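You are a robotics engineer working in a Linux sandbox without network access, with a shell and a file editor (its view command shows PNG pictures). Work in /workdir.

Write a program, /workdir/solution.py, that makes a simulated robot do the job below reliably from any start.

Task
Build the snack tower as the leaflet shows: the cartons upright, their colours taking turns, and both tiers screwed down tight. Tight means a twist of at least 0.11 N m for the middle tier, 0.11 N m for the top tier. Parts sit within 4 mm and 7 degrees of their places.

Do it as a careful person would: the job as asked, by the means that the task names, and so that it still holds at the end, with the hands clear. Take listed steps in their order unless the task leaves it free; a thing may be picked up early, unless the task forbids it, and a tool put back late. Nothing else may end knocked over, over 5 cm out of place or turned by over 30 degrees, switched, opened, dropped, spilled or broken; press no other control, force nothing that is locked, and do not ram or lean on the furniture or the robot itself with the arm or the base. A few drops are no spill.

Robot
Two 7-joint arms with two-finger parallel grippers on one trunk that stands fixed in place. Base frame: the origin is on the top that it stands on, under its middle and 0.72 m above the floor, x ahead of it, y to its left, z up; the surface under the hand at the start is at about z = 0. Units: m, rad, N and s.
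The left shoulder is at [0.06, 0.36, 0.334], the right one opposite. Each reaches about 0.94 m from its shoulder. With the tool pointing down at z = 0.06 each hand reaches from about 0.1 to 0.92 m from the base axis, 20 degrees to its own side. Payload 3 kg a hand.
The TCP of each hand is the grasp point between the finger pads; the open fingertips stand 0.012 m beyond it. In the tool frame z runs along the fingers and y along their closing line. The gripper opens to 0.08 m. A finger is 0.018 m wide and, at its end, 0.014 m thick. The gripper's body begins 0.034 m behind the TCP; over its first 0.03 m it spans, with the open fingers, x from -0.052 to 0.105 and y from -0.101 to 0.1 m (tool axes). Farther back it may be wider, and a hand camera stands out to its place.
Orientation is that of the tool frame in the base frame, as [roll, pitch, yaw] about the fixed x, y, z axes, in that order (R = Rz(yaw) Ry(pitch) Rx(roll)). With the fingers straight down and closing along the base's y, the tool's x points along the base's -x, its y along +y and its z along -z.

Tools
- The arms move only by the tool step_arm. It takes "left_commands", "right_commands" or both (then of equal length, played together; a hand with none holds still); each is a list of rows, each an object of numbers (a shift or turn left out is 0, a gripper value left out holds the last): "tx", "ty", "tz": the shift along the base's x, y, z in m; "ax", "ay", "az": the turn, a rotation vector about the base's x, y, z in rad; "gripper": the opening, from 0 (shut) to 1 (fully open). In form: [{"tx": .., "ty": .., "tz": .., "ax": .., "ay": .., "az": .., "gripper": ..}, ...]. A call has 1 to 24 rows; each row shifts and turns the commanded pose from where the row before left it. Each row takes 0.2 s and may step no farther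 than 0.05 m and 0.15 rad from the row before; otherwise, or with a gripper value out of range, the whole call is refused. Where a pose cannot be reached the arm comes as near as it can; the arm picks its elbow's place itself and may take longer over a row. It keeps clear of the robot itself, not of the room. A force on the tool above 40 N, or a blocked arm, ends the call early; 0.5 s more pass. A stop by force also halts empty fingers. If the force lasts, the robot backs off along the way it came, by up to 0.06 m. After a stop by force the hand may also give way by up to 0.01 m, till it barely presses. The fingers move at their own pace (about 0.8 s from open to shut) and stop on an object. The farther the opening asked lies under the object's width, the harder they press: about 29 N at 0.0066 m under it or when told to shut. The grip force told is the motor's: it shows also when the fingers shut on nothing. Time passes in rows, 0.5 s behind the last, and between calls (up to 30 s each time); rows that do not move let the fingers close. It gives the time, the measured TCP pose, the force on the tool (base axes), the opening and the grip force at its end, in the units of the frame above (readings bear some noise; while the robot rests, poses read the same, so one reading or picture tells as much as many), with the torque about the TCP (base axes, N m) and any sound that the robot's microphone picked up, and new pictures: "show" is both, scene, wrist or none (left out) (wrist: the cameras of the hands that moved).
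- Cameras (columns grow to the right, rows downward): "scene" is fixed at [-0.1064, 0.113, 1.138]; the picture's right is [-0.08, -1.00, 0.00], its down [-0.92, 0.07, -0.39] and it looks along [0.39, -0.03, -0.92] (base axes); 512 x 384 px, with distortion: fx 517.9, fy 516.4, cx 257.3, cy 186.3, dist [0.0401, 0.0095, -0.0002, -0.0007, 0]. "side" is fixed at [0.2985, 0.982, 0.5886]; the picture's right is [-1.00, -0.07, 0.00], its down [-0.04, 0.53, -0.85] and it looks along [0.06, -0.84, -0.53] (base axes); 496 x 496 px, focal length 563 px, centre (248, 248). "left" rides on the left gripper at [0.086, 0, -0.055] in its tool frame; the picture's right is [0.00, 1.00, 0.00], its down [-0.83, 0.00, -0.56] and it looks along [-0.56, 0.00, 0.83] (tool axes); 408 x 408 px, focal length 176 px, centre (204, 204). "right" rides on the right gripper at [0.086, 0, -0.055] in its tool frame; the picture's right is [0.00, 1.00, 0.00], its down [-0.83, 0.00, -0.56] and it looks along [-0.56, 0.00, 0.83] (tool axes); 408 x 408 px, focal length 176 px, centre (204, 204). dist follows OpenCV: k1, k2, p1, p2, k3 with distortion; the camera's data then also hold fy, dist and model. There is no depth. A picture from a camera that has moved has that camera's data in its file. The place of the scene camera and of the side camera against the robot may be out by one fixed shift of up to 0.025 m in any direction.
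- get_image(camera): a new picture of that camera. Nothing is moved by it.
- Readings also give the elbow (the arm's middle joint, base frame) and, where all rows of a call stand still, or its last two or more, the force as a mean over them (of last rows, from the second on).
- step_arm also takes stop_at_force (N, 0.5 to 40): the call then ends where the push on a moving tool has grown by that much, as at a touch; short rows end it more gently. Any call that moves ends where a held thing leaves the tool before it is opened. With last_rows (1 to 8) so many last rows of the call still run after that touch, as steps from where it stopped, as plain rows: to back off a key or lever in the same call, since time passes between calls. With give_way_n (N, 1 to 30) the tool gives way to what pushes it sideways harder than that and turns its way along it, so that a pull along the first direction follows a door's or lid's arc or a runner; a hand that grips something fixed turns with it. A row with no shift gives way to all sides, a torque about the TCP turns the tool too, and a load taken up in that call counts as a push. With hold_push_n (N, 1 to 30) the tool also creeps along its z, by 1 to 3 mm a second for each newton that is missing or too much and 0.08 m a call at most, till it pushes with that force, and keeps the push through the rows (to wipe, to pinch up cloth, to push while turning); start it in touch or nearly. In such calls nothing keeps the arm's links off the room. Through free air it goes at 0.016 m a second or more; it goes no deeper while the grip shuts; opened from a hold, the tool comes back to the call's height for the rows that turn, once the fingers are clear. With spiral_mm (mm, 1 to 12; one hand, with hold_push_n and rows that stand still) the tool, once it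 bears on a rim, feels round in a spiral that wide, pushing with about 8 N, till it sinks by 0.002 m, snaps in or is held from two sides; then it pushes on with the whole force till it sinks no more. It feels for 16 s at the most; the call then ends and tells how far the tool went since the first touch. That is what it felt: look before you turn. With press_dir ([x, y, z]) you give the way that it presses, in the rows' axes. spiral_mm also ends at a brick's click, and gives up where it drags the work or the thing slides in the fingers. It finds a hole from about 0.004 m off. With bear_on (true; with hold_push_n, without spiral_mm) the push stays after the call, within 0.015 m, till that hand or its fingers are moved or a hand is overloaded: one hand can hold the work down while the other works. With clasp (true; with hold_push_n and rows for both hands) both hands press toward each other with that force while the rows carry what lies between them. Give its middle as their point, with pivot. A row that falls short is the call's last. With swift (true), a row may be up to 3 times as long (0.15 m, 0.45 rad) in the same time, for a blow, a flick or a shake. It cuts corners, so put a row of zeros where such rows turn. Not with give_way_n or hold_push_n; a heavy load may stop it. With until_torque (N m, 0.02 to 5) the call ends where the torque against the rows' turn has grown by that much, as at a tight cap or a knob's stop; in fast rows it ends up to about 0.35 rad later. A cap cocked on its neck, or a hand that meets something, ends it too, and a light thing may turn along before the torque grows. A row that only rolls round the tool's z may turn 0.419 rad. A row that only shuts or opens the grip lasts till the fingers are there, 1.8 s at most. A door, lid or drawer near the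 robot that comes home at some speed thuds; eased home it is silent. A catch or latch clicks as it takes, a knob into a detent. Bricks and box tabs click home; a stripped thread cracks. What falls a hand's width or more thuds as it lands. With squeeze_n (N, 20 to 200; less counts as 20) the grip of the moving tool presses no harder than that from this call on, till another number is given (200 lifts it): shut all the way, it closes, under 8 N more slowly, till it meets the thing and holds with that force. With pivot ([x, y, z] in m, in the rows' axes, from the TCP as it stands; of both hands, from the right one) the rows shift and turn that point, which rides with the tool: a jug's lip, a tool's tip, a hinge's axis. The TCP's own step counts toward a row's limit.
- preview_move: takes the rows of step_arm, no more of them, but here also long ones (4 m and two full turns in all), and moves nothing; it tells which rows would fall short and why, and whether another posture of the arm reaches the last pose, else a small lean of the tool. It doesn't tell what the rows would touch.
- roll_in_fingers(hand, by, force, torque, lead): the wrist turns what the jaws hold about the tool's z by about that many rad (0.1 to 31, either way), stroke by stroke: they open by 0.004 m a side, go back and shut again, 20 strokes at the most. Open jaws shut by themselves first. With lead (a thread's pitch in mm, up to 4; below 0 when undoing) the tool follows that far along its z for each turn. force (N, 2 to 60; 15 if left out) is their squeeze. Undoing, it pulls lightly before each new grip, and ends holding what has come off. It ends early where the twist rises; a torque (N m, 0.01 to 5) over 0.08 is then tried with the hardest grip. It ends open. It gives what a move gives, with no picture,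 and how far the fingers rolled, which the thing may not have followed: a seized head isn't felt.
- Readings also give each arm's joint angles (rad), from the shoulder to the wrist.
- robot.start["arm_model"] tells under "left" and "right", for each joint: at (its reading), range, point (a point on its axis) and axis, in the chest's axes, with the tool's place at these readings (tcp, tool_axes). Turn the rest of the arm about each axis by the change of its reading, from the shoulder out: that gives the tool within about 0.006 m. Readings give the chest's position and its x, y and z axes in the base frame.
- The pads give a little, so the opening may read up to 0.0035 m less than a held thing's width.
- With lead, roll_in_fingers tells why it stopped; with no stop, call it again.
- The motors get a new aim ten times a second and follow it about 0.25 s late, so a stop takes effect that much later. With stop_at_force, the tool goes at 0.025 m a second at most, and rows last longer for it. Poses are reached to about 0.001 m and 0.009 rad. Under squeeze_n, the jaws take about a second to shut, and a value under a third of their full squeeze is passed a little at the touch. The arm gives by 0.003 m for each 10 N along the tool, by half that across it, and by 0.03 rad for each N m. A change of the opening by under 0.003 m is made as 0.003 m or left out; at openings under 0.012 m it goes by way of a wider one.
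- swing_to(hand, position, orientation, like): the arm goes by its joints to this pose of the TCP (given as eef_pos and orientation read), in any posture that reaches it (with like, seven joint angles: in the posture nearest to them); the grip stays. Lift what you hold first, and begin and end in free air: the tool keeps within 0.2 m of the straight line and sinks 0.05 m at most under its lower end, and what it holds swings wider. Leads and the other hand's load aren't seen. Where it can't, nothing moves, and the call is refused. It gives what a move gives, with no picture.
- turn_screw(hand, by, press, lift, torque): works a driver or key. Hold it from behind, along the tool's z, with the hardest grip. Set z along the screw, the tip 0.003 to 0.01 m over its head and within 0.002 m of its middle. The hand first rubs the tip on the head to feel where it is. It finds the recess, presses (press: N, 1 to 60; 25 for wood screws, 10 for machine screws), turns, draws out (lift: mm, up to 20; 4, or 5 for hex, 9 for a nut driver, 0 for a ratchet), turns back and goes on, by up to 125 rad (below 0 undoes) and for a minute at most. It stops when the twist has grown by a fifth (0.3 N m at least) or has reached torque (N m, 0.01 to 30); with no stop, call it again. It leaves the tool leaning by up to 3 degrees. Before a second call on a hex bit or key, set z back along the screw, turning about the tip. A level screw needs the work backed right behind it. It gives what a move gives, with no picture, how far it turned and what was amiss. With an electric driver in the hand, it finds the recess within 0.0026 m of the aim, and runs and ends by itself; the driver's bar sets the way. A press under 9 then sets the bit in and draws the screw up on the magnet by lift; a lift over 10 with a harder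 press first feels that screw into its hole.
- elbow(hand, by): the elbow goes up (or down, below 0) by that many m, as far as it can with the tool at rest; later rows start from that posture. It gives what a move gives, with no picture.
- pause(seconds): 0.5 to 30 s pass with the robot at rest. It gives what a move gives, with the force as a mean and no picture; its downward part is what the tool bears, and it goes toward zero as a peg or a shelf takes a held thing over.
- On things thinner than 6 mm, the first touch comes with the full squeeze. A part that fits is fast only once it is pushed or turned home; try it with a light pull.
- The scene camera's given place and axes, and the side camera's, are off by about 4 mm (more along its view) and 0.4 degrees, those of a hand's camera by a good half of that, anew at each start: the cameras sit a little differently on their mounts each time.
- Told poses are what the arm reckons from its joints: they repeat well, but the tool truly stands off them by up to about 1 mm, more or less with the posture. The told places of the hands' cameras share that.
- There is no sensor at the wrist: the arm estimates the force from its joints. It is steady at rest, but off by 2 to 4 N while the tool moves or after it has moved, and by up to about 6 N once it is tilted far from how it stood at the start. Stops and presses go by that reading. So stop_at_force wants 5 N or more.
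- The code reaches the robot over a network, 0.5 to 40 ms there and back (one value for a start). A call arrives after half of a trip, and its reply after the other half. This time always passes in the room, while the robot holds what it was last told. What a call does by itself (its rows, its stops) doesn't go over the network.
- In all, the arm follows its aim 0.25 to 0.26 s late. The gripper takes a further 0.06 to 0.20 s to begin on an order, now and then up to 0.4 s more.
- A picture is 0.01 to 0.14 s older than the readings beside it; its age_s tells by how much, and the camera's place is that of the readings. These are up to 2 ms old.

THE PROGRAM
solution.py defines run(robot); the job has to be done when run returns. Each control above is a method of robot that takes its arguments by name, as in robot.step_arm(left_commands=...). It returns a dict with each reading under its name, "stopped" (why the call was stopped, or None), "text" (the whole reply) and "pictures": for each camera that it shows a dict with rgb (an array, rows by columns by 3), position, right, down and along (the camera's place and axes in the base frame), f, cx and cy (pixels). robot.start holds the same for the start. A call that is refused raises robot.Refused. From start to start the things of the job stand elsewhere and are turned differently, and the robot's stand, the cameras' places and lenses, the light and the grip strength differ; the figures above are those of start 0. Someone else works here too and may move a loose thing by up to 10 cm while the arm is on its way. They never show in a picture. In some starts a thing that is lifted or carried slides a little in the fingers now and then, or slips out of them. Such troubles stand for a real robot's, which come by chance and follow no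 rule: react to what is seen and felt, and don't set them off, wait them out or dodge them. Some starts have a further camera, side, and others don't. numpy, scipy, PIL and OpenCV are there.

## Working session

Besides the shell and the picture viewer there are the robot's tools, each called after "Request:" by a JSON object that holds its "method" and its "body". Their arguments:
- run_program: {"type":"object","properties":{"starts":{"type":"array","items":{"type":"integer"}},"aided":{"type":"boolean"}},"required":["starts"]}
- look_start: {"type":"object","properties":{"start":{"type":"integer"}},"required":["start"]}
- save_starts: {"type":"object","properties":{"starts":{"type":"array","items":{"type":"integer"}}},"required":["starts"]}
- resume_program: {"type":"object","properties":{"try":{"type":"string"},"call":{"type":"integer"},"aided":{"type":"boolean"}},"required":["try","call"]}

Start 0 reads:
time_s: 0.0
left_eef_pos: [0.4739, 0.4546, 0.3293]
left_orientation: [3.142, -0.002, -3.141]
left_ft_force: [0.0, 0.0, 0.0]
left_torque: [0.0, 0.0, 0.0]
left_width: 0.08
left_gripper_force: 0.0
left_joint angles: [-0.223, -0.367, -0.002, 2.464, 0.0, 1.045, -0.223]
left_elbow: [0.0251, 0.3521, 0.6592]
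right_eef_pos: [0.5711, 0.0228, 0.2854]
right_orientation: [-3.141, 0.0, -3.14]
right_ft_force: [0.0, 0.0, 0.0]
right_torque: [0.0, 0.0, 0.0]
right_width: 0.08
right_gripper_force: 0.0
right_joint angles: [0.571, 0.312, 0.08, 1.773, -0.028, 1.058, 0.66]
right_elbow: [0.2041, -0.26, 0.6089]
chest position: [0.0, 0.0, 0.334]
chest axes: [[1.0, 0.0004, 0.0], [-0.0004, 1.0, 0.0], [0.0, 0.0, 1.0]]
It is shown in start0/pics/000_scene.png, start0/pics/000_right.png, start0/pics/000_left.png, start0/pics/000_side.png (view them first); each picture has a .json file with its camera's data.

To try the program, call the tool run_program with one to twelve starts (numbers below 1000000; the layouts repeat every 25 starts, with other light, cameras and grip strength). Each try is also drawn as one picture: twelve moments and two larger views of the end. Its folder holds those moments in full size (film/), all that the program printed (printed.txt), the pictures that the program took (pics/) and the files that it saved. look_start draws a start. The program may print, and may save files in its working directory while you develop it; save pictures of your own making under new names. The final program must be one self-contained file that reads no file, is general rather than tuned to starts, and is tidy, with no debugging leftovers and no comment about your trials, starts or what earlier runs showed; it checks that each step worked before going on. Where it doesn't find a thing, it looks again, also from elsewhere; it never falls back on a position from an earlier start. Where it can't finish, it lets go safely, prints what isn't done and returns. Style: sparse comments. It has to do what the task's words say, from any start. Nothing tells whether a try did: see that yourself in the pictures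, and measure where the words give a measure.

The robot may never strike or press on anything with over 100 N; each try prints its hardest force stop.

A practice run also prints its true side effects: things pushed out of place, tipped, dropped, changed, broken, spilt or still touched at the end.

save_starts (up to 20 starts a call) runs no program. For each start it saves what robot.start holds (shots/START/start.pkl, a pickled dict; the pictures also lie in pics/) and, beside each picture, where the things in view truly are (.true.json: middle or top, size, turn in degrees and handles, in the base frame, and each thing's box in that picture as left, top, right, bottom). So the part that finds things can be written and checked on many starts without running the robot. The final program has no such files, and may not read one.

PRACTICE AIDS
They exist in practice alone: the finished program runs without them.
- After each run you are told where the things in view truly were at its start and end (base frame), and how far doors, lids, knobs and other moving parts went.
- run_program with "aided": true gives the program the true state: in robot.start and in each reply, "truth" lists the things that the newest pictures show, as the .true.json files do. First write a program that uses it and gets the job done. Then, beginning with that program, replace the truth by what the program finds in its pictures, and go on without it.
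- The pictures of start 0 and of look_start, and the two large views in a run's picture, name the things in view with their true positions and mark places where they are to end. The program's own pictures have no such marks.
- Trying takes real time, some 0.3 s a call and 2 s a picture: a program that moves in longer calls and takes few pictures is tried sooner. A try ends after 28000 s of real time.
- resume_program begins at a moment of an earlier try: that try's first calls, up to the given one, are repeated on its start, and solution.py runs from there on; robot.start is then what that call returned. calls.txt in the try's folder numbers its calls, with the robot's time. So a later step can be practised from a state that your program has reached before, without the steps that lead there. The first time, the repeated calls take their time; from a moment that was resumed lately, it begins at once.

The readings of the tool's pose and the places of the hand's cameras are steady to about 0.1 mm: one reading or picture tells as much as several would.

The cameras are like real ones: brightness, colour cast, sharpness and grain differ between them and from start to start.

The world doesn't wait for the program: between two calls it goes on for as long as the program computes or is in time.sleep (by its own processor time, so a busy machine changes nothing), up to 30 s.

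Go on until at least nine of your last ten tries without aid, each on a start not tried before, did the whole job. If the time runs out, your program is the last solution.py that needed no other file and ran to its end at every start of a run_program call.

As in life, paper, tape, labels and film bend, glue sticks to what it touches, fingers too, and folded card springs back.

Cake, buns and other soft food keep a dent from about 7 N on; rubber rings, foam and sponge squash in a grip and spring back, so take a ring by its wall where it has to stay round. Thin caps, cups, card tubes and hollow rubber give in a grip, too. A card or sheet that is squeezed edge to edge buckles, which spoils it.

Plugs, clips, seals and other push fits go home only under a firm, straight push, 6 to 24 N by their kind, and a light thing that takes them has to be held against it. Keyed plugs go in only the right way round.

```bash
cd /workdir; ls -laR . | head -50; cat start0/pics/*.json; nproc; python3 -V
```

```text
.:
total 16
drwxr-xr-x  4 agent agent 4096 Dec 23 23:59 .
drwxr-xr-x 22 root  root  4096 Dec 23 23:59 ..
drwxr-xr-x  2 agent agent 4096 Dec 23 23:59 pics
drwxr-xr-x  3 agent agent 4096 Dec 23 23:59 start0

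./pics:
total 8
drwxr-xr-x 2 agent agent 4096 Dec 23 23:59 .
drwxr-xr-x 4 agent agent 4096 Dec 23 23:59 ..

./start0:
total 12
drwxr-xr-x 3 agent agent 4096 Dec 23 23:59 .
drwxr-xr-x 4 agent agent 4096 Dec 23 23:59 ..
drwxr-xr-x 2 agent agent 4096 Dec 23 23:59 pics

./start0/pics:
total 1160
drwxr-xr-x 2 agent agent   4096 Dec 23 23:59 .
drwxr-xr-x 3 agent agent   4096 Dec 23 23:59 ..
-rw-r--r-- 1 agent agent    192 Jan  1  1970 000_left.json
-rw-r--r-- 1 agent agent 255730 Jan  1  1970 000_left.png
-rw-r--r-- 1 agent agent    195 Jan  1  1970 000_right.json
-rw-r--r-- 1 agent agent 201969 Jan  1  1970 000_right.png
-rw-r--r-- 1 agent agent    275 Jan  1  1970 000_scene.json
-rw-r--r-- 1 agent agent 329585 Jan  1  1970 000_scene.png
-rw-r--r-- 1 agent agent    197 Jan  1  1970 000_side.json
-rw-r--r-- 1 agent agent 364590 Jan  1  1970 000_side.png
{"position": [0.3878, 0.4552, 0.3841], "right": [-0.0009, 1.0, -0.0006], "down": [0.8282, 0.001, 0.5603], "along": [0.5603, 0.0, -0.8282], "f": 175.7, "cx": 204.0, "cy": 204.0, "age_s": 0.034}{"position": [0.4846, 0.0229, 0.3397], "right": [-0.0022, 1.0, 0.0004], "down": [0.8274, 0.0016, 0.5616], "along": [0.5616, 0.0015, -0.8274], "f": 175.7, "cx": 204.0, "cy": 204.0, "age_s": 0.033}{"position": [-0.1064, 0.113, 1.138], "right": [-0.0795, -0.9968, 0.0], "down": [-0.918, 0.0732, -0.3899], "along": [0.3886, -0.031, -0.9209], "f": 517.9, "cx": 257.3, "cy": 186.3, "fy": 516.4, "dist": [0.0401, 0.0095, -0.0002, -0.0007, 0], "model": "radial", "age_s": 0.097}{"position": [0.2985, 0.982, 0.5886], "right": [-0.9973, -0.0734, 0.0], "down": [-0.0391, 0.5317, -0.846], "along": [0.0621, -0.8437, -0.5331], "f": 562.6, "cx": 248.0, "cy": 248.0, "age_s": 0.096}2
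Python 3.13.15
```

View /workdir/start0/pics/000_scene.png

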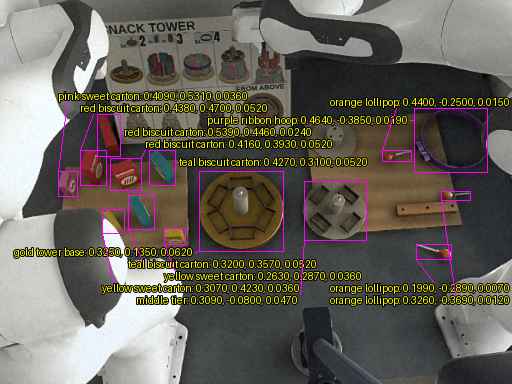

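View /workdir/start0/pics/000_right.png

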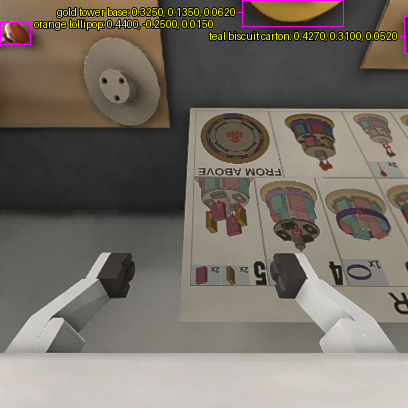

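View /workdir/start0/pics/000_left.png

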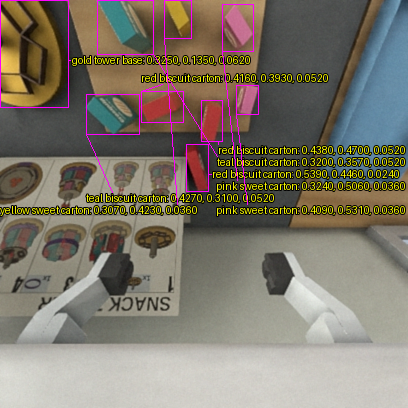

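View /workdir/start0/pics/000_side.png

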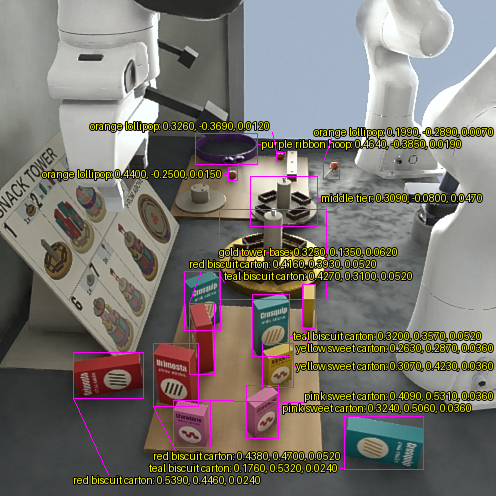

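Request:
{"method": "save_starts", "body": {"starts": [0,1,2,3,4,5,6,7,8,9,10,11,12,13,14,15,16,17,18,19]}}

```text
shots/0: start.pkl, pics/000_scene.true.json, pics/000_right.true.json, pics/000_left.true.json, pics/000_side.true.json
shots/1: start.pkl, pics/000_scene.true.json, pics/000_right.true.json, pics/000_left.true.json, pics/000_side.true.json
shots/2: start.pkl, pics/000_scene.true.json, pics/000_right.true.json, pics/000_left.true.json, pics/000_side.true.json
shots/3: start.pkl, pics/000_scene.true.json, pics/000_right.true.json, pics/000_left.true.json, pics/000_side.true.json
shots/4: start.pkl, pics/000_scene.true.json, pics/000_right.true.json, pics/000_left.true.json, pics/000_side.true.json
shots/5: start.pkl, pics/000_scene.true.json, pics/000_right.true.json, pics/000_left.true.json, pics/000_side.true.json
shots/6: start.pkl, pics/000_scene.true.json, pics/000_right.true.json, pics/000_left.true.json, pics/000_side.true.json
shots/7: start.pkl, pics/000_scene.true.json, pics/000_right.true.json, pics/000_left.true.json, pics/000_side.true.json
shots/8: start.pkl, pics/000_scene.true.json, pics/000_right.true.json, pics/000_left.true.json, pics/000_side.true.json
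shots/9: start.pkl, pics/000_scene.true.json, pics/000_right.true.json, pics/000_left.true.json, pics/000_side.true.json
shots/10: start.pkl, pics/000_scene.true.json, pics/000_right.true.json, pics/000_left.true.json, pics/000_side.true.json
shots/11: start.pkl, pics/000_scene.true.json, pics/000_right.true.json, pics/000_left.true.json, pics/000_side.true.json
shots/12: start.pkl, pics/000_scene.true.json, pics/000_right.true.json, pics/000_left.true.json, pics/000_side.true.json
shots/13: start.pkl, pics/000_scene.true.json, pics/000_right.true.json, pics/000_left.true.json, pics/000_side.true.json
shots/14: start.pkl, pics/000_scene.true.json, pics/000_right.true.json, pics/000_left.true.json, pics/000_side.true.json
shots/15: start.pkl, pics/000_scene.true.json, pics/000_right.true.json, pics/000_left.true.json, pics/000_side.true.json
shots/16: start.pkl, pics/000_scene.true.json, pics/000_right.true.json, pics/000_left.true.json, pics/000_side.true.json
shots/17: start.pkl, pics/000_scene.true.json, pics/000_right.true.json, pics/000_left.true.json, pics/000_side.true.json
shots/18: start.pkl, pics/000_scene.true.json, pics/000_right.true.json, pics/000_left.true.json, pics/000_side.true.json
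shots/19: start.pkl, pics/000_scene.true.json, pics/000_right.true.json, pics/000_left.true.json, pics/000_side.true.json
```

```bash
cd /workdir; ls -R shots/0; cat shots/0/pics/*scene.true.json
```

```text
shots/0:
pics
start.pkl

shots/0/pics:
000_left.json
000_left.png
000_left.true.json
000_right.json
000_right.png
000_right.true.json
000_scene.json
000_scene.png
000_scene.true.json
000_side.json
000_side.png
000_side.true.json
{"time_s": 0.0, "things": [{"name": "gold tower base", "centre": [0.325, 0.135, 0.062], "size": [0.194, 0.194, 0.124], "yaw": -92.0, "tilt": 0, "foot_top_z": [0.0, 0.124], "box": [199, 171, 283, 251]}, {"name": "red biscuit carton", "centre": [0.438, 0.47, 0.052], "size": [0.048, 0.022, 0.088], "yaw": -13.0, "tilt": 0, "foot_top_z": [0.008, 0.096], "box": [80, 150, 106, 185]}, {"name": "teal biscuit carton", "centre": [0.176, 0.532, 0.024], "size": [0.048, 0.022, 0.088], "yaw": 14.0, "tilt": 90, "foot_top_z": [0.0, 0.048]}, {"name": "red biscuit carton", "centre": [0.416, 0.393, 0.052], "size": [0.048, 0.022, 0.088], "yaw": 110.0, "tilt": 0, "foot_top_z": [0.008, 0.096], "box": [110, 158, 141, 190]}, {"name": "teal biscuit carton", "centre": [0.32, 0.357, 0.052], "size": [0.048, 0.022, 0.088], "yaw": 26.0, "tilt": 0, "foot_top_z": [0.008, 0.096], "box": [128, 195, 154, 229]}, {"name": "red biscuit carton", "centre": [0.539, 0.446, 0.024], "size": [0.048, 0.022, 0.088], "yaw": 106.0, "tilt": 90, "foot_top_z": [0.0, 0.048], "box": [97, 114, 120, 156]}, {"name": "teal biscuit carton", "centre": [0.427, 0.31, 0.052], "size": [0.048, 0.022, 0.088], "yaw": 38.0, "tilt": 0, "foot_top_z": [0.008, 0.096], "box": [149, 150, 175, 185]}, {"name": "pink sweet carton", "centre": [0.324, 0.506, 0.036], "size": [0.038, 0.017, 0.056], "yaw": 44.0, "tilt": 0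, "foot_top_z": [0.008, 0.064]}, {"name": "yellow sweet carton", "centre": [0.263, 0.287, 0.036], "size": [0.038, 0.017, 0.056], "yaw": 89.0, "tilt": 0, "foot_top_z": [0.008, 0.064], "box": [164, 228, 185, 244]}, {"name": "pink sweet carton", "centre": [0.409, 0.531, 0.036], "size": [0.038, 0.017, 0.056], "yaw": -10.0, "tilt": 0, "foot_top_z": [0.008, 0.064], "box": [58, 171, 77, 196]}, {"name": "yellow sweet carton", "centre": [0.307, 0.423, 0.036], "size": [0.038, 0.017, 0.056], "yaw": -148.0, "tilt": 0, "foot_top_z": [0.008, 0.064], "box": [102, 209, 124, 233]}, {"name": "purple ribbon hoop", "centre": [0.464, -0.385, 0.019], "size": [0.163, 0.176, 0.022], "yaw": -162.0, "tilt": 0, "foot_top_z": [0.008, 0.03], "box": [414, 108, 487, 172]}, {"name": "orange lollipop", "centre": [0.199, -0.289, 0.007], "size": [0.021, 0.021, 0.076], "yaw": -26.0, "tilt": 82, "foot_top_z": [-0.01, 0.024], "box": [416, 244, 451, 259]}, {"name": "orange lollipop", "centre": [0.44, -0.25, 0.015], "size": [0.021, 0.021, 0.076], "yaw": -167.0, "tilt": 82, "foot_top_z": [-0.001, 0.031], "box": [382, 150, 411, 161]}, {"name": "orange lollipop", "centre": [0.326, -0.369, 0.012], "size": [0.021, 0.021, 0.076], "yaw": -172.0, "tilt": 74, "foot_top_z": [-0.009, 0.032], "box": [441, 191, 470, 200]}, {"name": "middle tier", "centre": [0.309, -0.08, 0.047], "size": [0.144, 0.144, 0.078], "yaw": -94.0, "tilt": 0, "foot_top_z": [0.008, 0.086], "box": [304, 181, 366, 240]}]}
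```

```bash
cd /workdir; mkdir -p v; cat > util.py <<'E'
import pickle, json, numpy as np, cv2, glob
def load(s): return pickle.load(open(f'/workdir/shots/{s}/start.pkl','rb'))
def truth(s):
    out={}
    for f in sorted(glob.glob(f'/workdir/shots/{s}/pics/*.true.json')):
        for t in json.load(open(f))['things']:
            out[(t['name'],tuple(t.get('centre',t.get('top',[]))))]=t
    return list(out.values())
def save(n,im,k=1):
    if k!=1: im=cv2.resize(im,None,fx=k,fy=k,interpolation=cv2.INTER_CUBIC)
    cv2.imwrite('/workdir/v/'+n+'.png',im[...,::-1] if im.ndim==3 else im)
def grid(ims,c):
    h=max(i.shape[0] for i in ims); w=max(i.shape[1] for i in ims)
    r=-(-len(ims)//c); o=np.zeros((r*h,c*w,3),np.uint8)
    for k,i in enumerate(ims):
        if i.ndim==2: i=np.dstack([i]*3)
        o[k//c*h:k//c*h+i.shape[0],k%c*w:k%c*w+i.shape[1]]=i
    return o
E
python3 -c "
from util import *
d=load(0)
for k,v in d.items():
    if k!='pictures': print(k,v)
for k,v in d['pictures'].items(): print(k,{a:b for a,b in v.items() if a!='rgb'})
for s in range(3):
    print(s)
    for t in truth(s): print(t)
for s in range(20): print(s,list(load(s)['pictures']), len(truth(s)))
save('a',d['pictures']['scene']['rgb'],3)
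save('b',grid([load(s)['pictures']['scene']['rgb'] for s in range(1,13)],3))
"
```

```text
stopped None
text time_s: 0.0
left_eef_pos: [0.4739, 0.4546, 0.3293]
left_orientation: [3.142, -0.002, -3.141]
left_ft_force: [0.0, 0.0, 0.0]
left_torque: [0.0, 0.0, 0.0]
left_width: 0.08
left_gripper_force: 0.0
left_joint angles: [-0.223, -0.367, -0.002, 2.464, 0.0, 1.045, -0.223]
left_elbow: [0.0251, 0.3521, 0.6592]
right_eef_pos: [0.5711, 0.0228, 0.2854]
right_orientation: [-3.141, 0.0, -3.14]
right_ft_force: [0.0, 0.0, 0.0]
right_torque: [0.0, 0.0, 0.0]
right_width: 0.08
right_gripper_force: 0.0
right_joint angles: [0.571, 0.312, 0.08, 1.773, -0.028, 1.058, 0.66]
right_elbow: [0.2041, -0.26, 0.6089]
chest position: [0.0, 0.0, 0.334]
chest axes: [[1.0, 0.0004, 0.0], [-0.0004, 1.0, 0.0], [0.0, 0.0, 1.0]]
time_s 0.0
left_eef_pos [0.4739, 0.4546, 0.3293]
left_orientation [3.142, -0.002, -3.141]
left_ft_force [0.0, 0.0, 0.0]
left_torque [0.0, 0.0, 0.0]
left_width 0.08
left_gripper_force 0.0
left_joint angles [-0.223, -0.367, -0.002, 2.464, 0.0, 1.045, -0.223]
left_elbow [0.0251, 0.3521, 0.6592]
right_eef_pos [0.5711, 0.0228, 0.2854]
right_orientation [-3.141, 0.0, -3.14]
right_ft_force [0.0, 0.0, 0.0]
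right_torque [0.0, 0.0, 0.0]
right_width 0.08
right_gripper_force 0.0
right_joint angles [0.571, 0.312, 0.08, 1.773, -0.028, 1.058, 0.66]
right_elbow [0.2041, -0.26, 0.6089]
chest position [0.0, 0.0, 0.334]
chest axes [[1.0, 0.0004, 0.0], [-0.0004, 1.0, 0.0], [0.0, 0.0, 1.0]]
arm_model {'left': {'at': [-0.22288, -0.36582, -0.0014, 2.46458, -0.00052, 1.0451, -0.22375], 'range': [[-2.86234, 2.86234], [-1.72788, 1.72788], [-2.86234, 2.86234], [0.10472, 3.03687], [-2.86234, 2.86234], [-0.57596, 3.12414], [-3.64774, 2.07694]], 'point': [[0.06, 0.36, 0.0], [0.06, 0.36, 0.0], [-0.0503, 0.335, 0.2951], [0.0249, 0.3522, 0.3246], [0.3888, 0.435, 0.2024], [0.3888, 0.435, 0.2024], [0.4744, 0.4545, 0.0952]], 'axis': [[0.0, 0.0, -1.0], [-0.221, 0.9753, 0.0], [0.3489, 0.0791, -0.9338], [-0.2222, 0.975, -0.0005], [-0.8423, -0.1917, 0.5038], [-0.222, 0.9751, -0.0001], [0.0022, 0.0006, 1.0]], 'slides': [False, False, False, False, False, False, False], 'tcp': [0.4742, 0.4544, -0.0048], 'tool_axes': [[-1.0, -0.0001, 0.0022], [-0.0001, 1.0, -0.0006], [-0.0022, -0.0006, -1.0]]}, 'right': {'at': [0.57002, 0.31276, 0.08046, 1.77291, -0.02775, 1.05697, 0.65904], 'range': [[-2.86234, 2.86234], [-1.72788, 1.72788], [-2.86234, 2.86234], [0.10472, 3.03687], [-2.86234, 2.86234], [-0.57596, 3.12414], [-3.64774, 2.07694]], 'point': [[0.06, -0.36, 0.0], [0.06, -0.36, 0.0], [0.1419, -0.3075, 0.3007], [0.2042, -0.2597, 0.2754], [0.5017, -0.0315, 0.1585], [0.5017, -0.0315, 0.1585], [0.5712, 0.0225, 0.0515]], 'axis': [[0.0, 0.0, 1.0], [-0.5397, 0.8419, 0.0], [0.2591, 0.1661, 0.9515], [-0.6023, 0.7979, 0.0247], [0.6877, 0.5343, -0.4915], [-0.6133, 0.7899, 0.0006], [-0.0004, 0.0005, -1.0]], 'slides': [False, False, False, False, False, False, False], 'tcp': [0.5711, 0.0226, -0.0485], 'tool_axes': [[-1.0, -0.0012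, 0.0004], [-0.0012, 1.0, 0.0005], [-0.0004, 0.0005, -1.0]]}}
scene {'position': array([-0.1064,  0.113 ,  1.138 ]), 'right': array([-0.0795, -0.9968,  0.    ]), 'down': array([-0.918 ,  0.0732, -0.3899]), 'along': array([ 0.3886, -0.031 , -0.9209]), 'f': 517.9, 'cx': 257.3, 'cy': 186.3, 'fy': 516.4, 'dist': array([ 0.0401,  0.0095, -0.0002, -0.0007,  0.    ]), 'model': 'radial', 'age_s': 0.097}
right {'position': array([0.4846, 0.0229, 0.3397]), 'right': array([-2.2e-03,  1.0e+00,  4.0e-04]), 'down': array([0.8274, 0.0016, 0.5616]), 'along': array([ 0.5616,  0.0015, -0.8274]), 'f': 175.7, 'cx': 204.0, 'cy': 204.0, 'age_s': 0.033}
left {'position': array([0.3878, 0.4552, 0.3841]), 'right': array([-9.e-04,  1.e+00, -6.e-04]), 'down': array([0.8282, 0.001 , 0.5603]), 'along': array([ 0.5603,  0.    , -0.8282]), 'f': 175.7, 'cx': 204.0, 'cy': 204.0, 'age_s': 0.034}
side {'position': array([0.2985, 0.982 , 0.5886]), 'right': array([-0.9973, -0.0734,  0.    ]), 'down': array([-0.0391,  0.5317, -0.846 ]), 'along': array([ 0.0621, -0.8437, -0.5331]), 'f': 562.6, 'cx': 248.0, 'cy': 248.0, 'age_s': 0.096}
0
{'name': 'gold tower base', 'centre': [0.325, 0.135, 0.062], 'size': [0.194, 0.194, 0.124], 'yaw': -92.0, 'tilt': 0, 'foot_top_z': [0.0, 0.124], 'box': [219, 209, 326, 299]}
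{'name': 'red biscuit carton', 'centre': [0.438, 0.47, 0.052], 'size': [0.048, 0.022, 0.088], 'yaw': -13.0, 'tilt': 0, 'foot_top_z': [0.008, 0.096], 'box': [153, 343, 198, 406]}
{'name': 'teal biscuit carton', 'centre': [0.176, 0.532, 0.024], 'size': [0.048, 0.022, 0.088], 'yaw': 14.0, 'tilt': 90, 'foot_top_z': [0.0, 0.048], 'box': [344, 416, 423, 469]}
{'name': 'red biscuit carton', 'centre': [0.416, 0.393, 0.052], 'size': [0.048, 0.022, 0.088], 'yaw': 110.0, 'tilt': 0, 'foot_top_z': [0.008, 0.096], 'box': [189, 303, 214, 374]}
{'name': 'teal biscuit carton', 'centre': [0.32, 0.357, 0.052], 'size': [0.048, 0.022, 0.088], 'yaw': 26.0, 'tilt': 0, 'foot_top_z': [0.008, 0.096], 'box': [252, 294, 289, 356]}
{'name': 'red biscuit carton', 'centre': [0.539, 0.446, 0.024], 'size': [0.048, 0.022, 0.088], 'yaw': 106.0, 'tilt': 90, 'foot_top_z': [0.0, 0.048], 'box': [73, 352, 143, 398]}
{'name': 'teal biscuit carton', 'centre': [0.427, 0.31, 0.052], 'size': [0.048, 0.022, 0.088], 'yaw': 38.0, 'tilt': 0, 'foot_top_z': [0.008, 0.096], 'box': [184, 271, 220, 330]}
{'name': 'pink sweet carton', 'centre': [0.324, 0.506, 0.036], 'size': [0.038, 0.017, 0.056], 'yaw': 44.0, 'tilt': 0, 'foot_top_z': [0.008, 0.064], 'box': [246, 385, 278, 438]}
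{'name': 'yellow sweet carton', 'centre': [0.263, 0.287, 0.036], 'size': [0.038, 0.017, 0.056], 'yaw': 89.0, 'tilt': 0, 'foot_top_z': [0.008, 0.064], 'box': [302, 284, 315, 328]}
{'name': 'pink sweet carton', 'centre': [0.409, 0.531, 0.036], 'size': [0.038, 0.017, 0.056], 'yaw': -10.0, 'tilt': 0, 'foot_top_z': [0.008, 0.064], 'box': [173, 400, 210, 447]}
{'name': 'yellow sweet carton', 'centre': [0.307, 0.423, 0.036], 'size': [0.038, 0.017, 0.056], 'yaw': -148.0, 'tilt': 0, 'foot_top_z': [0.008, 0.064], 'box': [262, 343, 293, 387]}
{'name': 'purple ribbon hoop', 'centre': [0.464, -0.385, 0.019], 'size': [0.163, 0.176, 0.022], 'yaw': -162.0, 'tilt': 0, 'foot_top_z': [0.008, 0.03], 'box': [195, 133, 257, 164]}
{'name': 'orange lollipop', 'centre': [0.199, -0.289, 0.007], 'size': [0.021, 0.021, 0.076], 'yaw': -26.0, 'tilt': 82, 'foot_top_z': [-0.01, 0.024], 'box': [323, 161, 339, 179]}
{'name': 'orange lollipop', 'centre': [0.44, -0.25, 0.015], 'size': [0.021, 0.021, 0.076], 'yaw': -167.0, 'tilt': 82, 'foot_top_z': [-0.001, 0.031], 'box': [228, 167, 237, 180]}
{'name': 'orange lollipop', 'centre': [0.326, -0.369, 0.012], 'size': [0.021, 0.021, 0.076], 'yaw': -172.0, 'tilt': 74, 'foot_top_z': [-0.009, 0.032], 'box': [276, 152, 285, 161]}
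{'name': 'middle tier', 'centre': [0.309, -0.08, 0.047], 'size': [0.144, 0.144, 0.078], 'yaw': -94.0, 'tilt': 0, 'foot_top_z': [0.008, 0.086], 'box': [250, 176, 317, 226]}
1
{'name': 'gold tower base', 'centre': [0.332, -0.095, 0.062], 'size': [0.194, 0.194, 0.124], 'yaw': 9.0, 'tilt': 0, 'foot_top_z': [0.0, 0.124], 'box': [227, 190, 331, 278]}
{'name': 'red biscuit carton', 'centre': [0.254, 0.3, 0.052], 'size': [0.048, 0.022, 0.088], 'yaw': -119.0, 'tilt': 0, 'foot_top_z': [0.008, 0.096], 'box': [354, 312, 388, 394]}
{'name': 'teal biscuit carton', 'centre': [0.247, 0.153, 0.052], 'size': [0.048, 0.022, 0.088], 'yaw': 37.0, 'tilt': 0, 'foot_top_z': [0.008, 0.096], 'box': [335, 260, 371, 329]}
{'name': 'red biscuit carton', 'centre': [0.441, 0.064, 0.052], 'size': [0.048, 0.022, 0.088], 'yaw': 22.0, 'tilt': 0, 'foot_top_z': [0.008, 0.096], 'box': [201, 239, 235, 300]}
{'name': 'teal biscuit carton', 'centre': [0.168, 0.07, 0.024], 'size': [0.048, 0.022, 0.088], 'yaw': -176.0, 'tilt': 90, 'foot_top_z': [0.0, 0.048], 'box': [368, 265, 420, 301]}
{'name': 'red biscuit carton', 'centre': [0.495, 0.406, 0.024], 'size': [0.048, 0.022, 0.088], 'yaw': -106.0, 'tilt': 90, 'foot_top_z': [0.0, 0.048], 'box': [146, 393, 195, 485]}
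{'name': 'teal biscuit carton', 'centre': [0.315, 0.093, 0.052], 'size': [0.048, 0.022, 0.088], 'yaw': 84.0, 'tilt': 0, 'foot_top_z': [0.008, 0.096], 'box': [293, 244, 310, 309]}
{'name': 'pink sweet carton', 'centre': [0.465, 0.281, 0.036], 'size': [0.038, 0.017, 0.056], 'yaw': -15.0, 'tilt': 0, 'foot_top_z': [0.008, 0.064], 'box': [184, 336, 218, 383]}
{'name': 'yellow sweet carton', 'centre': [0.291, 0.204, 0.036], 'size': [0.038, 0.017, 0.056], 'yaw': 18.0, 'tilt': 0, 'foot_top_z': [0.008, 0.064], 'box': [312, 301, 344, 346]}
{'name': 'pink sweet carton', 'centre': [0.24, 0.361, 0.028], 'size': [0.038, 0.017, 0.056], 'yaw': -165.0, 'tilt': 0, 'foot_top_z': [0.0, 0.056], 'box': [373, 373, 413, 426]}
{'name': 'yellow sweet carton', 'centre': [0.408, 0.235, 0.036], 'size': [0.038, 0.017, 0.056], 'yaw': 75.0, 'tilt': 0, 'foot_top_z': [0.008, 0.064], 'box': [235, 312, 253, 364]}
{'name': 'purple ribbon hoop', 'centre': [0.529, -0.506, 0.019], 'size': [0.163, 0.176, 0.022], 'yaw': -101.0, 'tilt': 0, 'foot_top_z': [0.008, 0.03], 'box': [148, 160, 218, 190]}
{'name': 'orange lollipop', 'centre': [0.226, -0.497, 0.012], 'size': [0.021, 0.021, 0.076], 'yaw': 105.0, 'tilt': 74, 'foot_top_z': [-0.009, 0.032], 'box': [291, 170, 319, 180]}
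{'name': 'orange lollipop', 'centre': [0.315, -0.49, 0.015], 'size': [0.021, 0.021, 0.076], 'yaw': 5.0, 'tilt': 82, 'foot_top_z': [-0.001, 0.031], 'box': [263, 167, 272, 185]}
{'name': 'orange lollipop', 'centre': [0.226, -0.556, 0.007], 'size': [0.021, 0.021, 0.076], 'yaw': 15.0, 'tilt': 82, 'foot_top_z': [-0.012, 0.026], 'box': [294, 162, 306, 176]}
{'name': 'middle tier', 'centre': [0.344, -0.333, 0.047], 'size': [0.144, 0.144, 0.078], 'yaw': -97.0, 'tilt': 0, 'foot_top_z': [0.008, 0.086], 'box': [228, 169, 295, 216]}
2
{'name': 'gold tower base', 'centre': [0.343, -0.095, 0.062], 'size': [0.194, 0.194, 0.124], 'yaw': 162.0, 'tilt': 0, 'foot_top_z': [0.0, 0.124], 'box': [247, 228, 368, 324]}
{'name': 'red biscuit carton', 'centre': [0.342, 0.076, 0.052], 'size': [0.048, 0.022, 0.088], 'yaw': -152.0, 'tilt': 0, 'foot_top_z': [0.008, 0.096], 'box': [274, 272, 313, 340]}
{'name': 'teal biscuit carton', 'centre': [0.333, 0.31, 0.052], 'size': [0.048, 0.022, 0.088], 'yaw': 33.0, 'tilt': 0, 'foot_top_z': [0.008, 0.096], 'box': [243, 334, 295, 429]}
{'name': 'red biscuit carton', 'centre': [0.507, 0.077, 0.039], 'size': [0.048, 0.022, 0.088], 'yaw': -98.0, 'tilt': 56, 'foot_top_z': [0.0, 0.079], 'box': [142, 281, 209, 331]}
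{'name': 'teal biscuit carton', 'centre': [0.49, 0.423, 0.024], 'size': [0.048, 0.022, 0.088], 'yaw': 74.0, 'tilt': 90, 'foot_top_z': [0.0, 0.048], 'box': [33, 400, 119, 496]}
{'name': 'red biscuit carton', 'centre': [0.438, 0.276, 0.052], 'size': [0.048, 0.022, 0.088], 'yaw': -111.0, 'tilt': 0, 'foot_top_z': [0.008, 0.096], 'box': [158, 314, 202, 406]}
{'name': 'teal biscuit carton', 'centre': [0.262, 0.145, 0.052], 'size': [0.048, 0.022, 0.088], 'yaw': 87.0, 'tilt': 0, 'foot_top_z': [0.008, 0.096], 'box': [337, 289, 362, 369]}
{'name': 'pink sweet carton', 'centre': [0.361, 0.151, 0.036], 'size': [0.038, 0.017, 0.056], 'yaw': 88.0, 'tilt': 0, 'foot_top_z': [0.008, 0.064], 'box': [260, 311, 279, 337]}
{'name': 'yellow sweet carton', 'centre': [0.252, 0.25, 0.036], 'size': [0.038, 0.017, 0.056], 'yaw': -97.0, 'tilt': 0, 'foot_top_z': [0.008, 0.064], 'box': [340, 347, 364, 410]}
{'name': 'pink sweet carton', 'centre': [0.305, 0.147, 0.036], 'size': [0.038, 0.017, 0.056], 'yaw': -56.0, 'tilt': 0, 'foot_top_z': [0.008, 0.064], 'box': [301, 313, 328, 367]}
{'name': 'yellow sweet carton', 'centre': [0.207, 0.108, 0.009], 'size': [0.038, 0.017, 0.056], 'yaw': 60.0, 'tilt': 90, 'foot_top_z': [0.0, 0.017], 'box': [366, 339, 420, 371]}
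{'name': 'purple ribbon hoop', 'centre': [0.506, -0.518, 0.019], 'size': [0.163, 0.176, 0.022], 'yaw': -4.0, 'tilt': 0, 'foot_top_z': [0.008, 0.03], 'box': [221, 218, 294, 245]}
{'name': 'orange lollipop', 'centre': [0.353, -0.517, 0.015], 'size': [0.021, 0.021, 0.076], 'yaw': 176.0, 'tilt': 82, 'foot_top_z': [-0.001, 0.031], 'box': [319, 232, 329, 242]}
{'name': 'orange lollipop', 'centre': [0.155, -0.498, 0.007], 'size': [0.021, 0.021, 0.076], 'yaw': -20.0, 'tilt': 82, 'foot_top_z': [-0.01, 0.024], 'box': [412, 237, 429, 253]}
{'name': 'orange lollipop', 'centre': [0.216, -0.489, 0.007], 'size': [0.021, 0.021, 0.076], 'yaw': -49.0, 'tilt': 82, 'foot_top_z': [-0.01, 0.024], 'box': [387, 236, 397, 253]}
{'name': 'middle tier', 'centre': [0.315, -0.318, 0.047], 'size': [0.144, 0.144, 0.078], 'yaw': -3.0, 'tilt': 0, 'foot_top_z': [0.008, 0.086], 'box': [318, 223, 374, 274]}
0 ['scene', 'right', 'left', 'side'] 16
1 ['scene', 'right', 'left', 'side'] 16
2 ['scene', 'right', 'left', 'side'] 16
3 ['scene', 'right', 'left', 'side'] 16
4 ['scene', 'right', 'left', 'side'] 16
5 ['scene', 'right', 'left', 'side'] 16
6 ['scene', 'right', 'left', 'side'] 16
7 ['scene', 'right', 'left', 'side'] 16
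8 ['scene', 'right', 'left', 'side'] 16
9 ['scene', 'right', 'left', 'side'] 16
10 ['scene', 'right', 'left', 'side'] 16
11 ['scene', 'right', 'left', 'side'] 16
12 ['scene', 'right', 'left', 'side'] 16
13 ['scene', 'right', 'left', 'side'] 16
14 ['scene', 'right', 'left', 'side'] 16
15 ['scene', 'right', 'left', 'side'] 16
16 ['scene', 'right', 'left', 'side'] 16
17 ['scene', 'right', 'left', 'side'] 16
18 ['scene', 'right', 'left', 'side'] 16
19 ['scene', 'right', 'left', 'side'] 16
```

View /workdir/v/a.png

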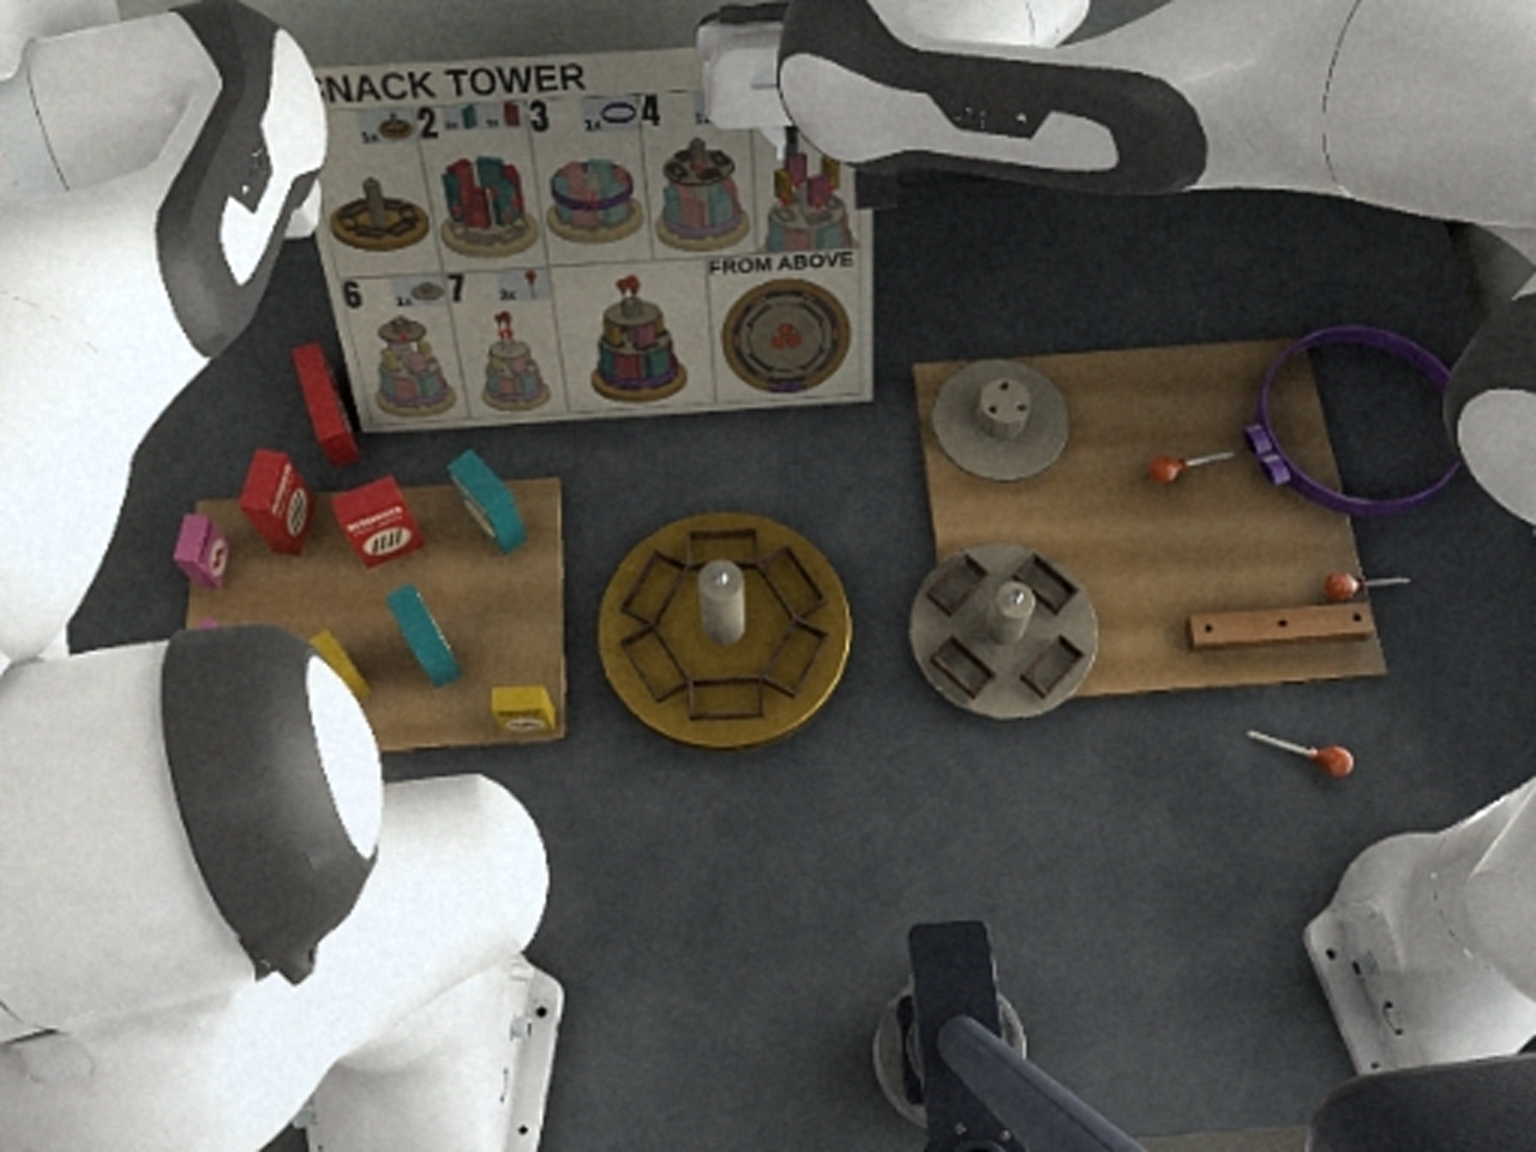

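View /workdir/v/b.png

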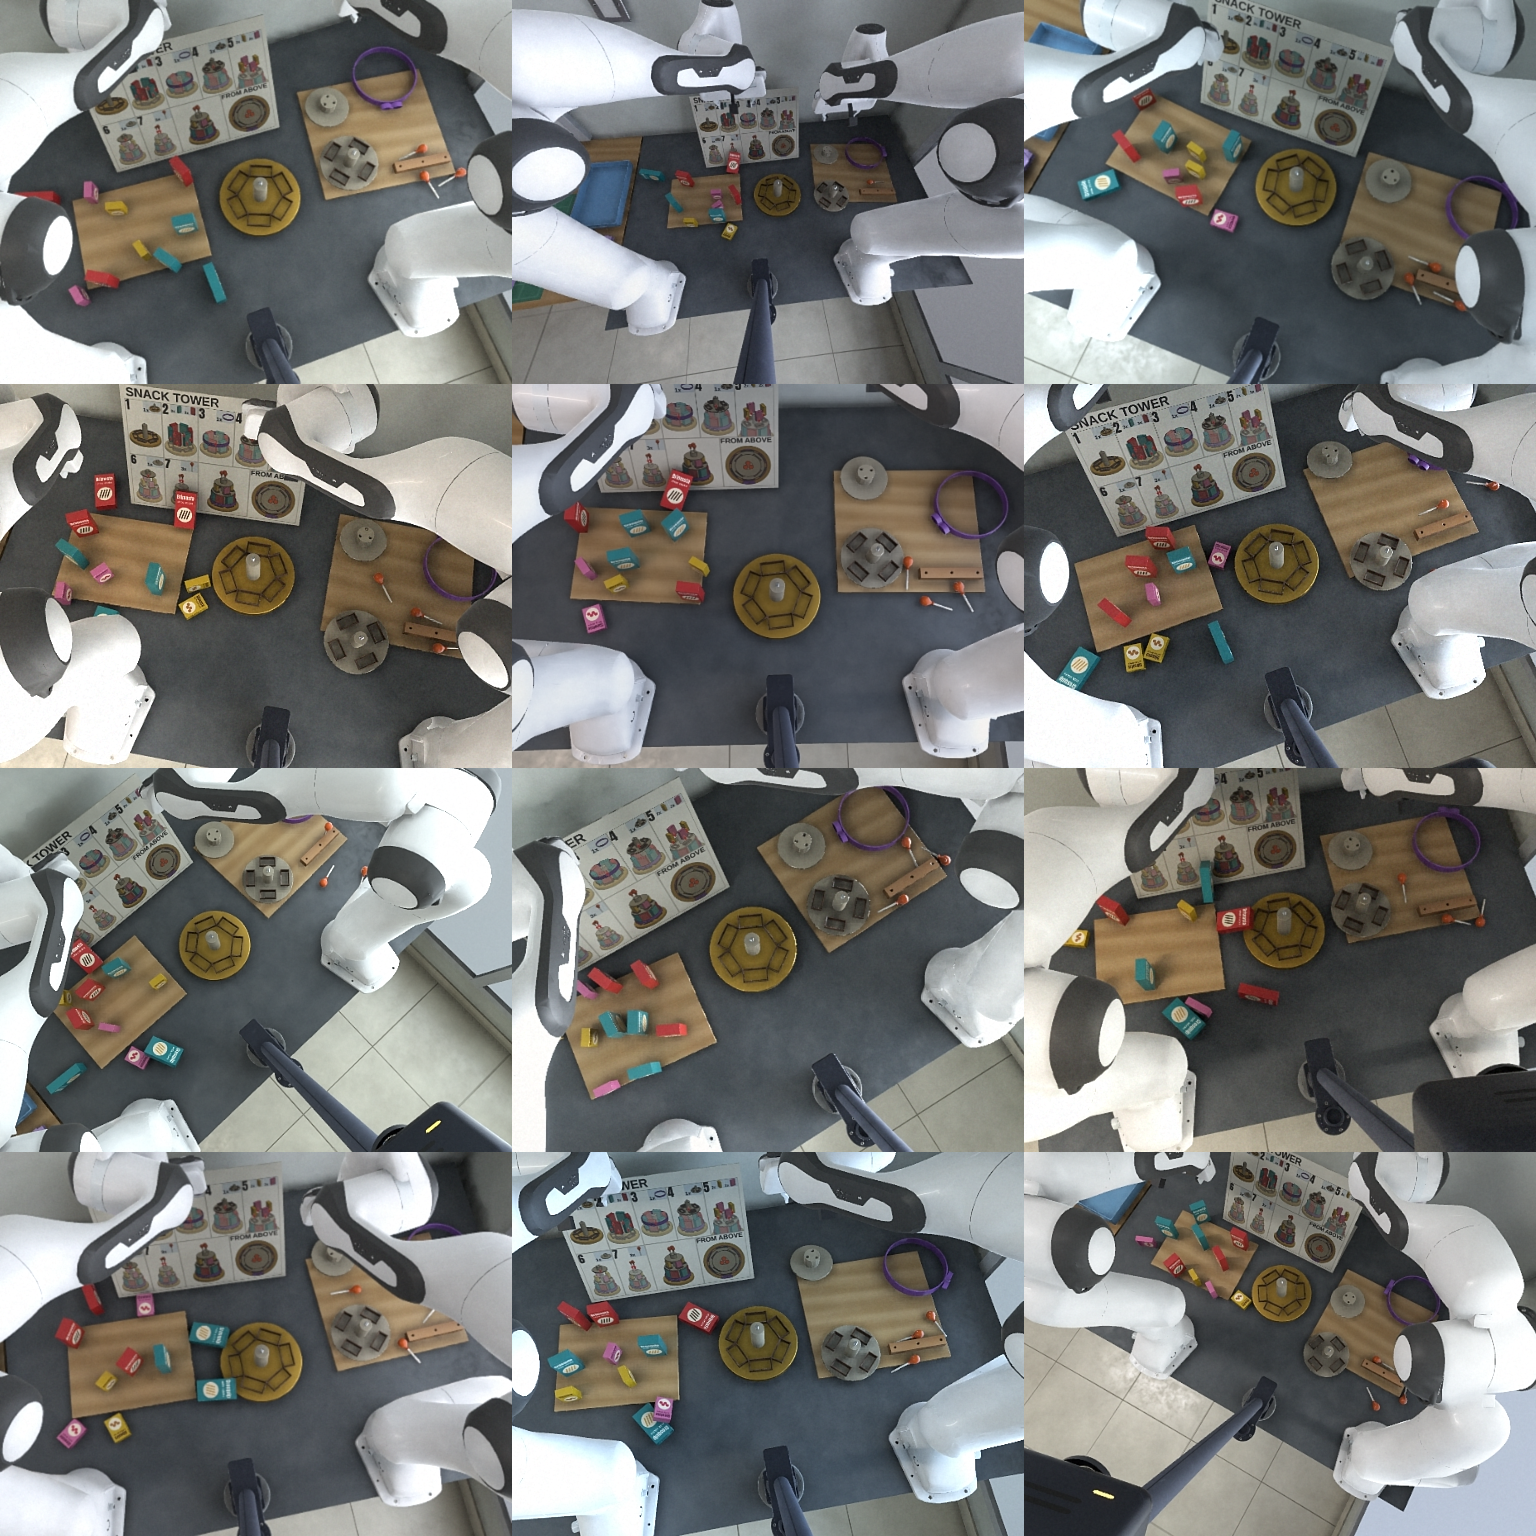

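Request:
{"method": "save_starts", "body": {"starts": [20,21,22,23,24,25,26,27,28,29,50,51,52,1000,1001,1002,77777,123456]}}

```text
shots/20: start.pkl, pics/000_scene.true.json, pics/000_right.true.json, pics/000_left.true.json, pics/000_side.true.json
shots/21: start.pkl, pics/000_scene.true.json, pics/000_right.true.json, pics/000_left.true.json, pics/000_side.true.json
shots/22: start.pkl, pics/000_scene.true.json, pics/000_right.true.json, pics/000_left.true.json, pics/000_side.true.json
shots/23: start.pkl, pics/000_scene.true.json, pics/000_right.true.json, pics/000_left.true.json, pics/000_side.true.json
shots/24: start.pkl, pics/000_scene.true.json, pics/000_right.true.json, pics/000_left.true.json, pics/000_side.true.json
shots/25: start.pkl, pics/000_scene.true.json, pics/000_right.true.json, pics/000_left.true.json, pics/000_side.true.json
shots/26: start.pkl, pics/000_scene.true.json, pics/000_right.true.json, pics/000_left.true.json, pics/000_side.true.json
shots/27: start.pkl, pics/000_scene.true.json, pics/000_right.true.json, pics/000_left.true.json, pics/000_side.true.json
shots/28: start.pkl, pics/000_scene.true.json, pics/000_right.true.json, pics/000_left.true.json, pics/000_side.true.json
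shots/29: start.pkl, pics/000_scene.true.json, pics/000_right.true.json, pics/000_left.true.json, pics/000_side.true.json
shots/50: start.pkl, pics/000_scene.true.json, pics/000_right.true.json, pics/000_left.true.json, pics/000_side.true.json
shots/51: start.pkl, pics/000_scene.true.json, pics/000_right.true.json, pics/000_left.true.json, pics/000_side.true.json
shots/52: start.pkl, pics/000_scene.true.json, pics/000_right.true.json, pics/000_left.true.json, pics/000_side.true.json
shots/1000: start.pkl, pics/000_scene.true.json, pics/000_right.true.json, pics/000_left.true.json, pics/000_side.true.json
shots/1001: start.pkl, pics/000_scene.true.json, pics/000_right.true.json, pics/000_left.true.json, pics/000_side.true.json
shots/1002: start.pkl, pics/000_scene.true.json, pics/000_right.true.json, pics/000_left.true.json, pics/000_side.true.json
shots/77777: start.pkl, pics/000_scene.true.json, pics/000_right.true.json, pics/000_left.true.json, pics/000_side.true.json
shots/123456: start.pkl, pics/000_scene.true.json, pics/000_right.true.json, pics/000_left.true.json, pics/000_side.true.json
```

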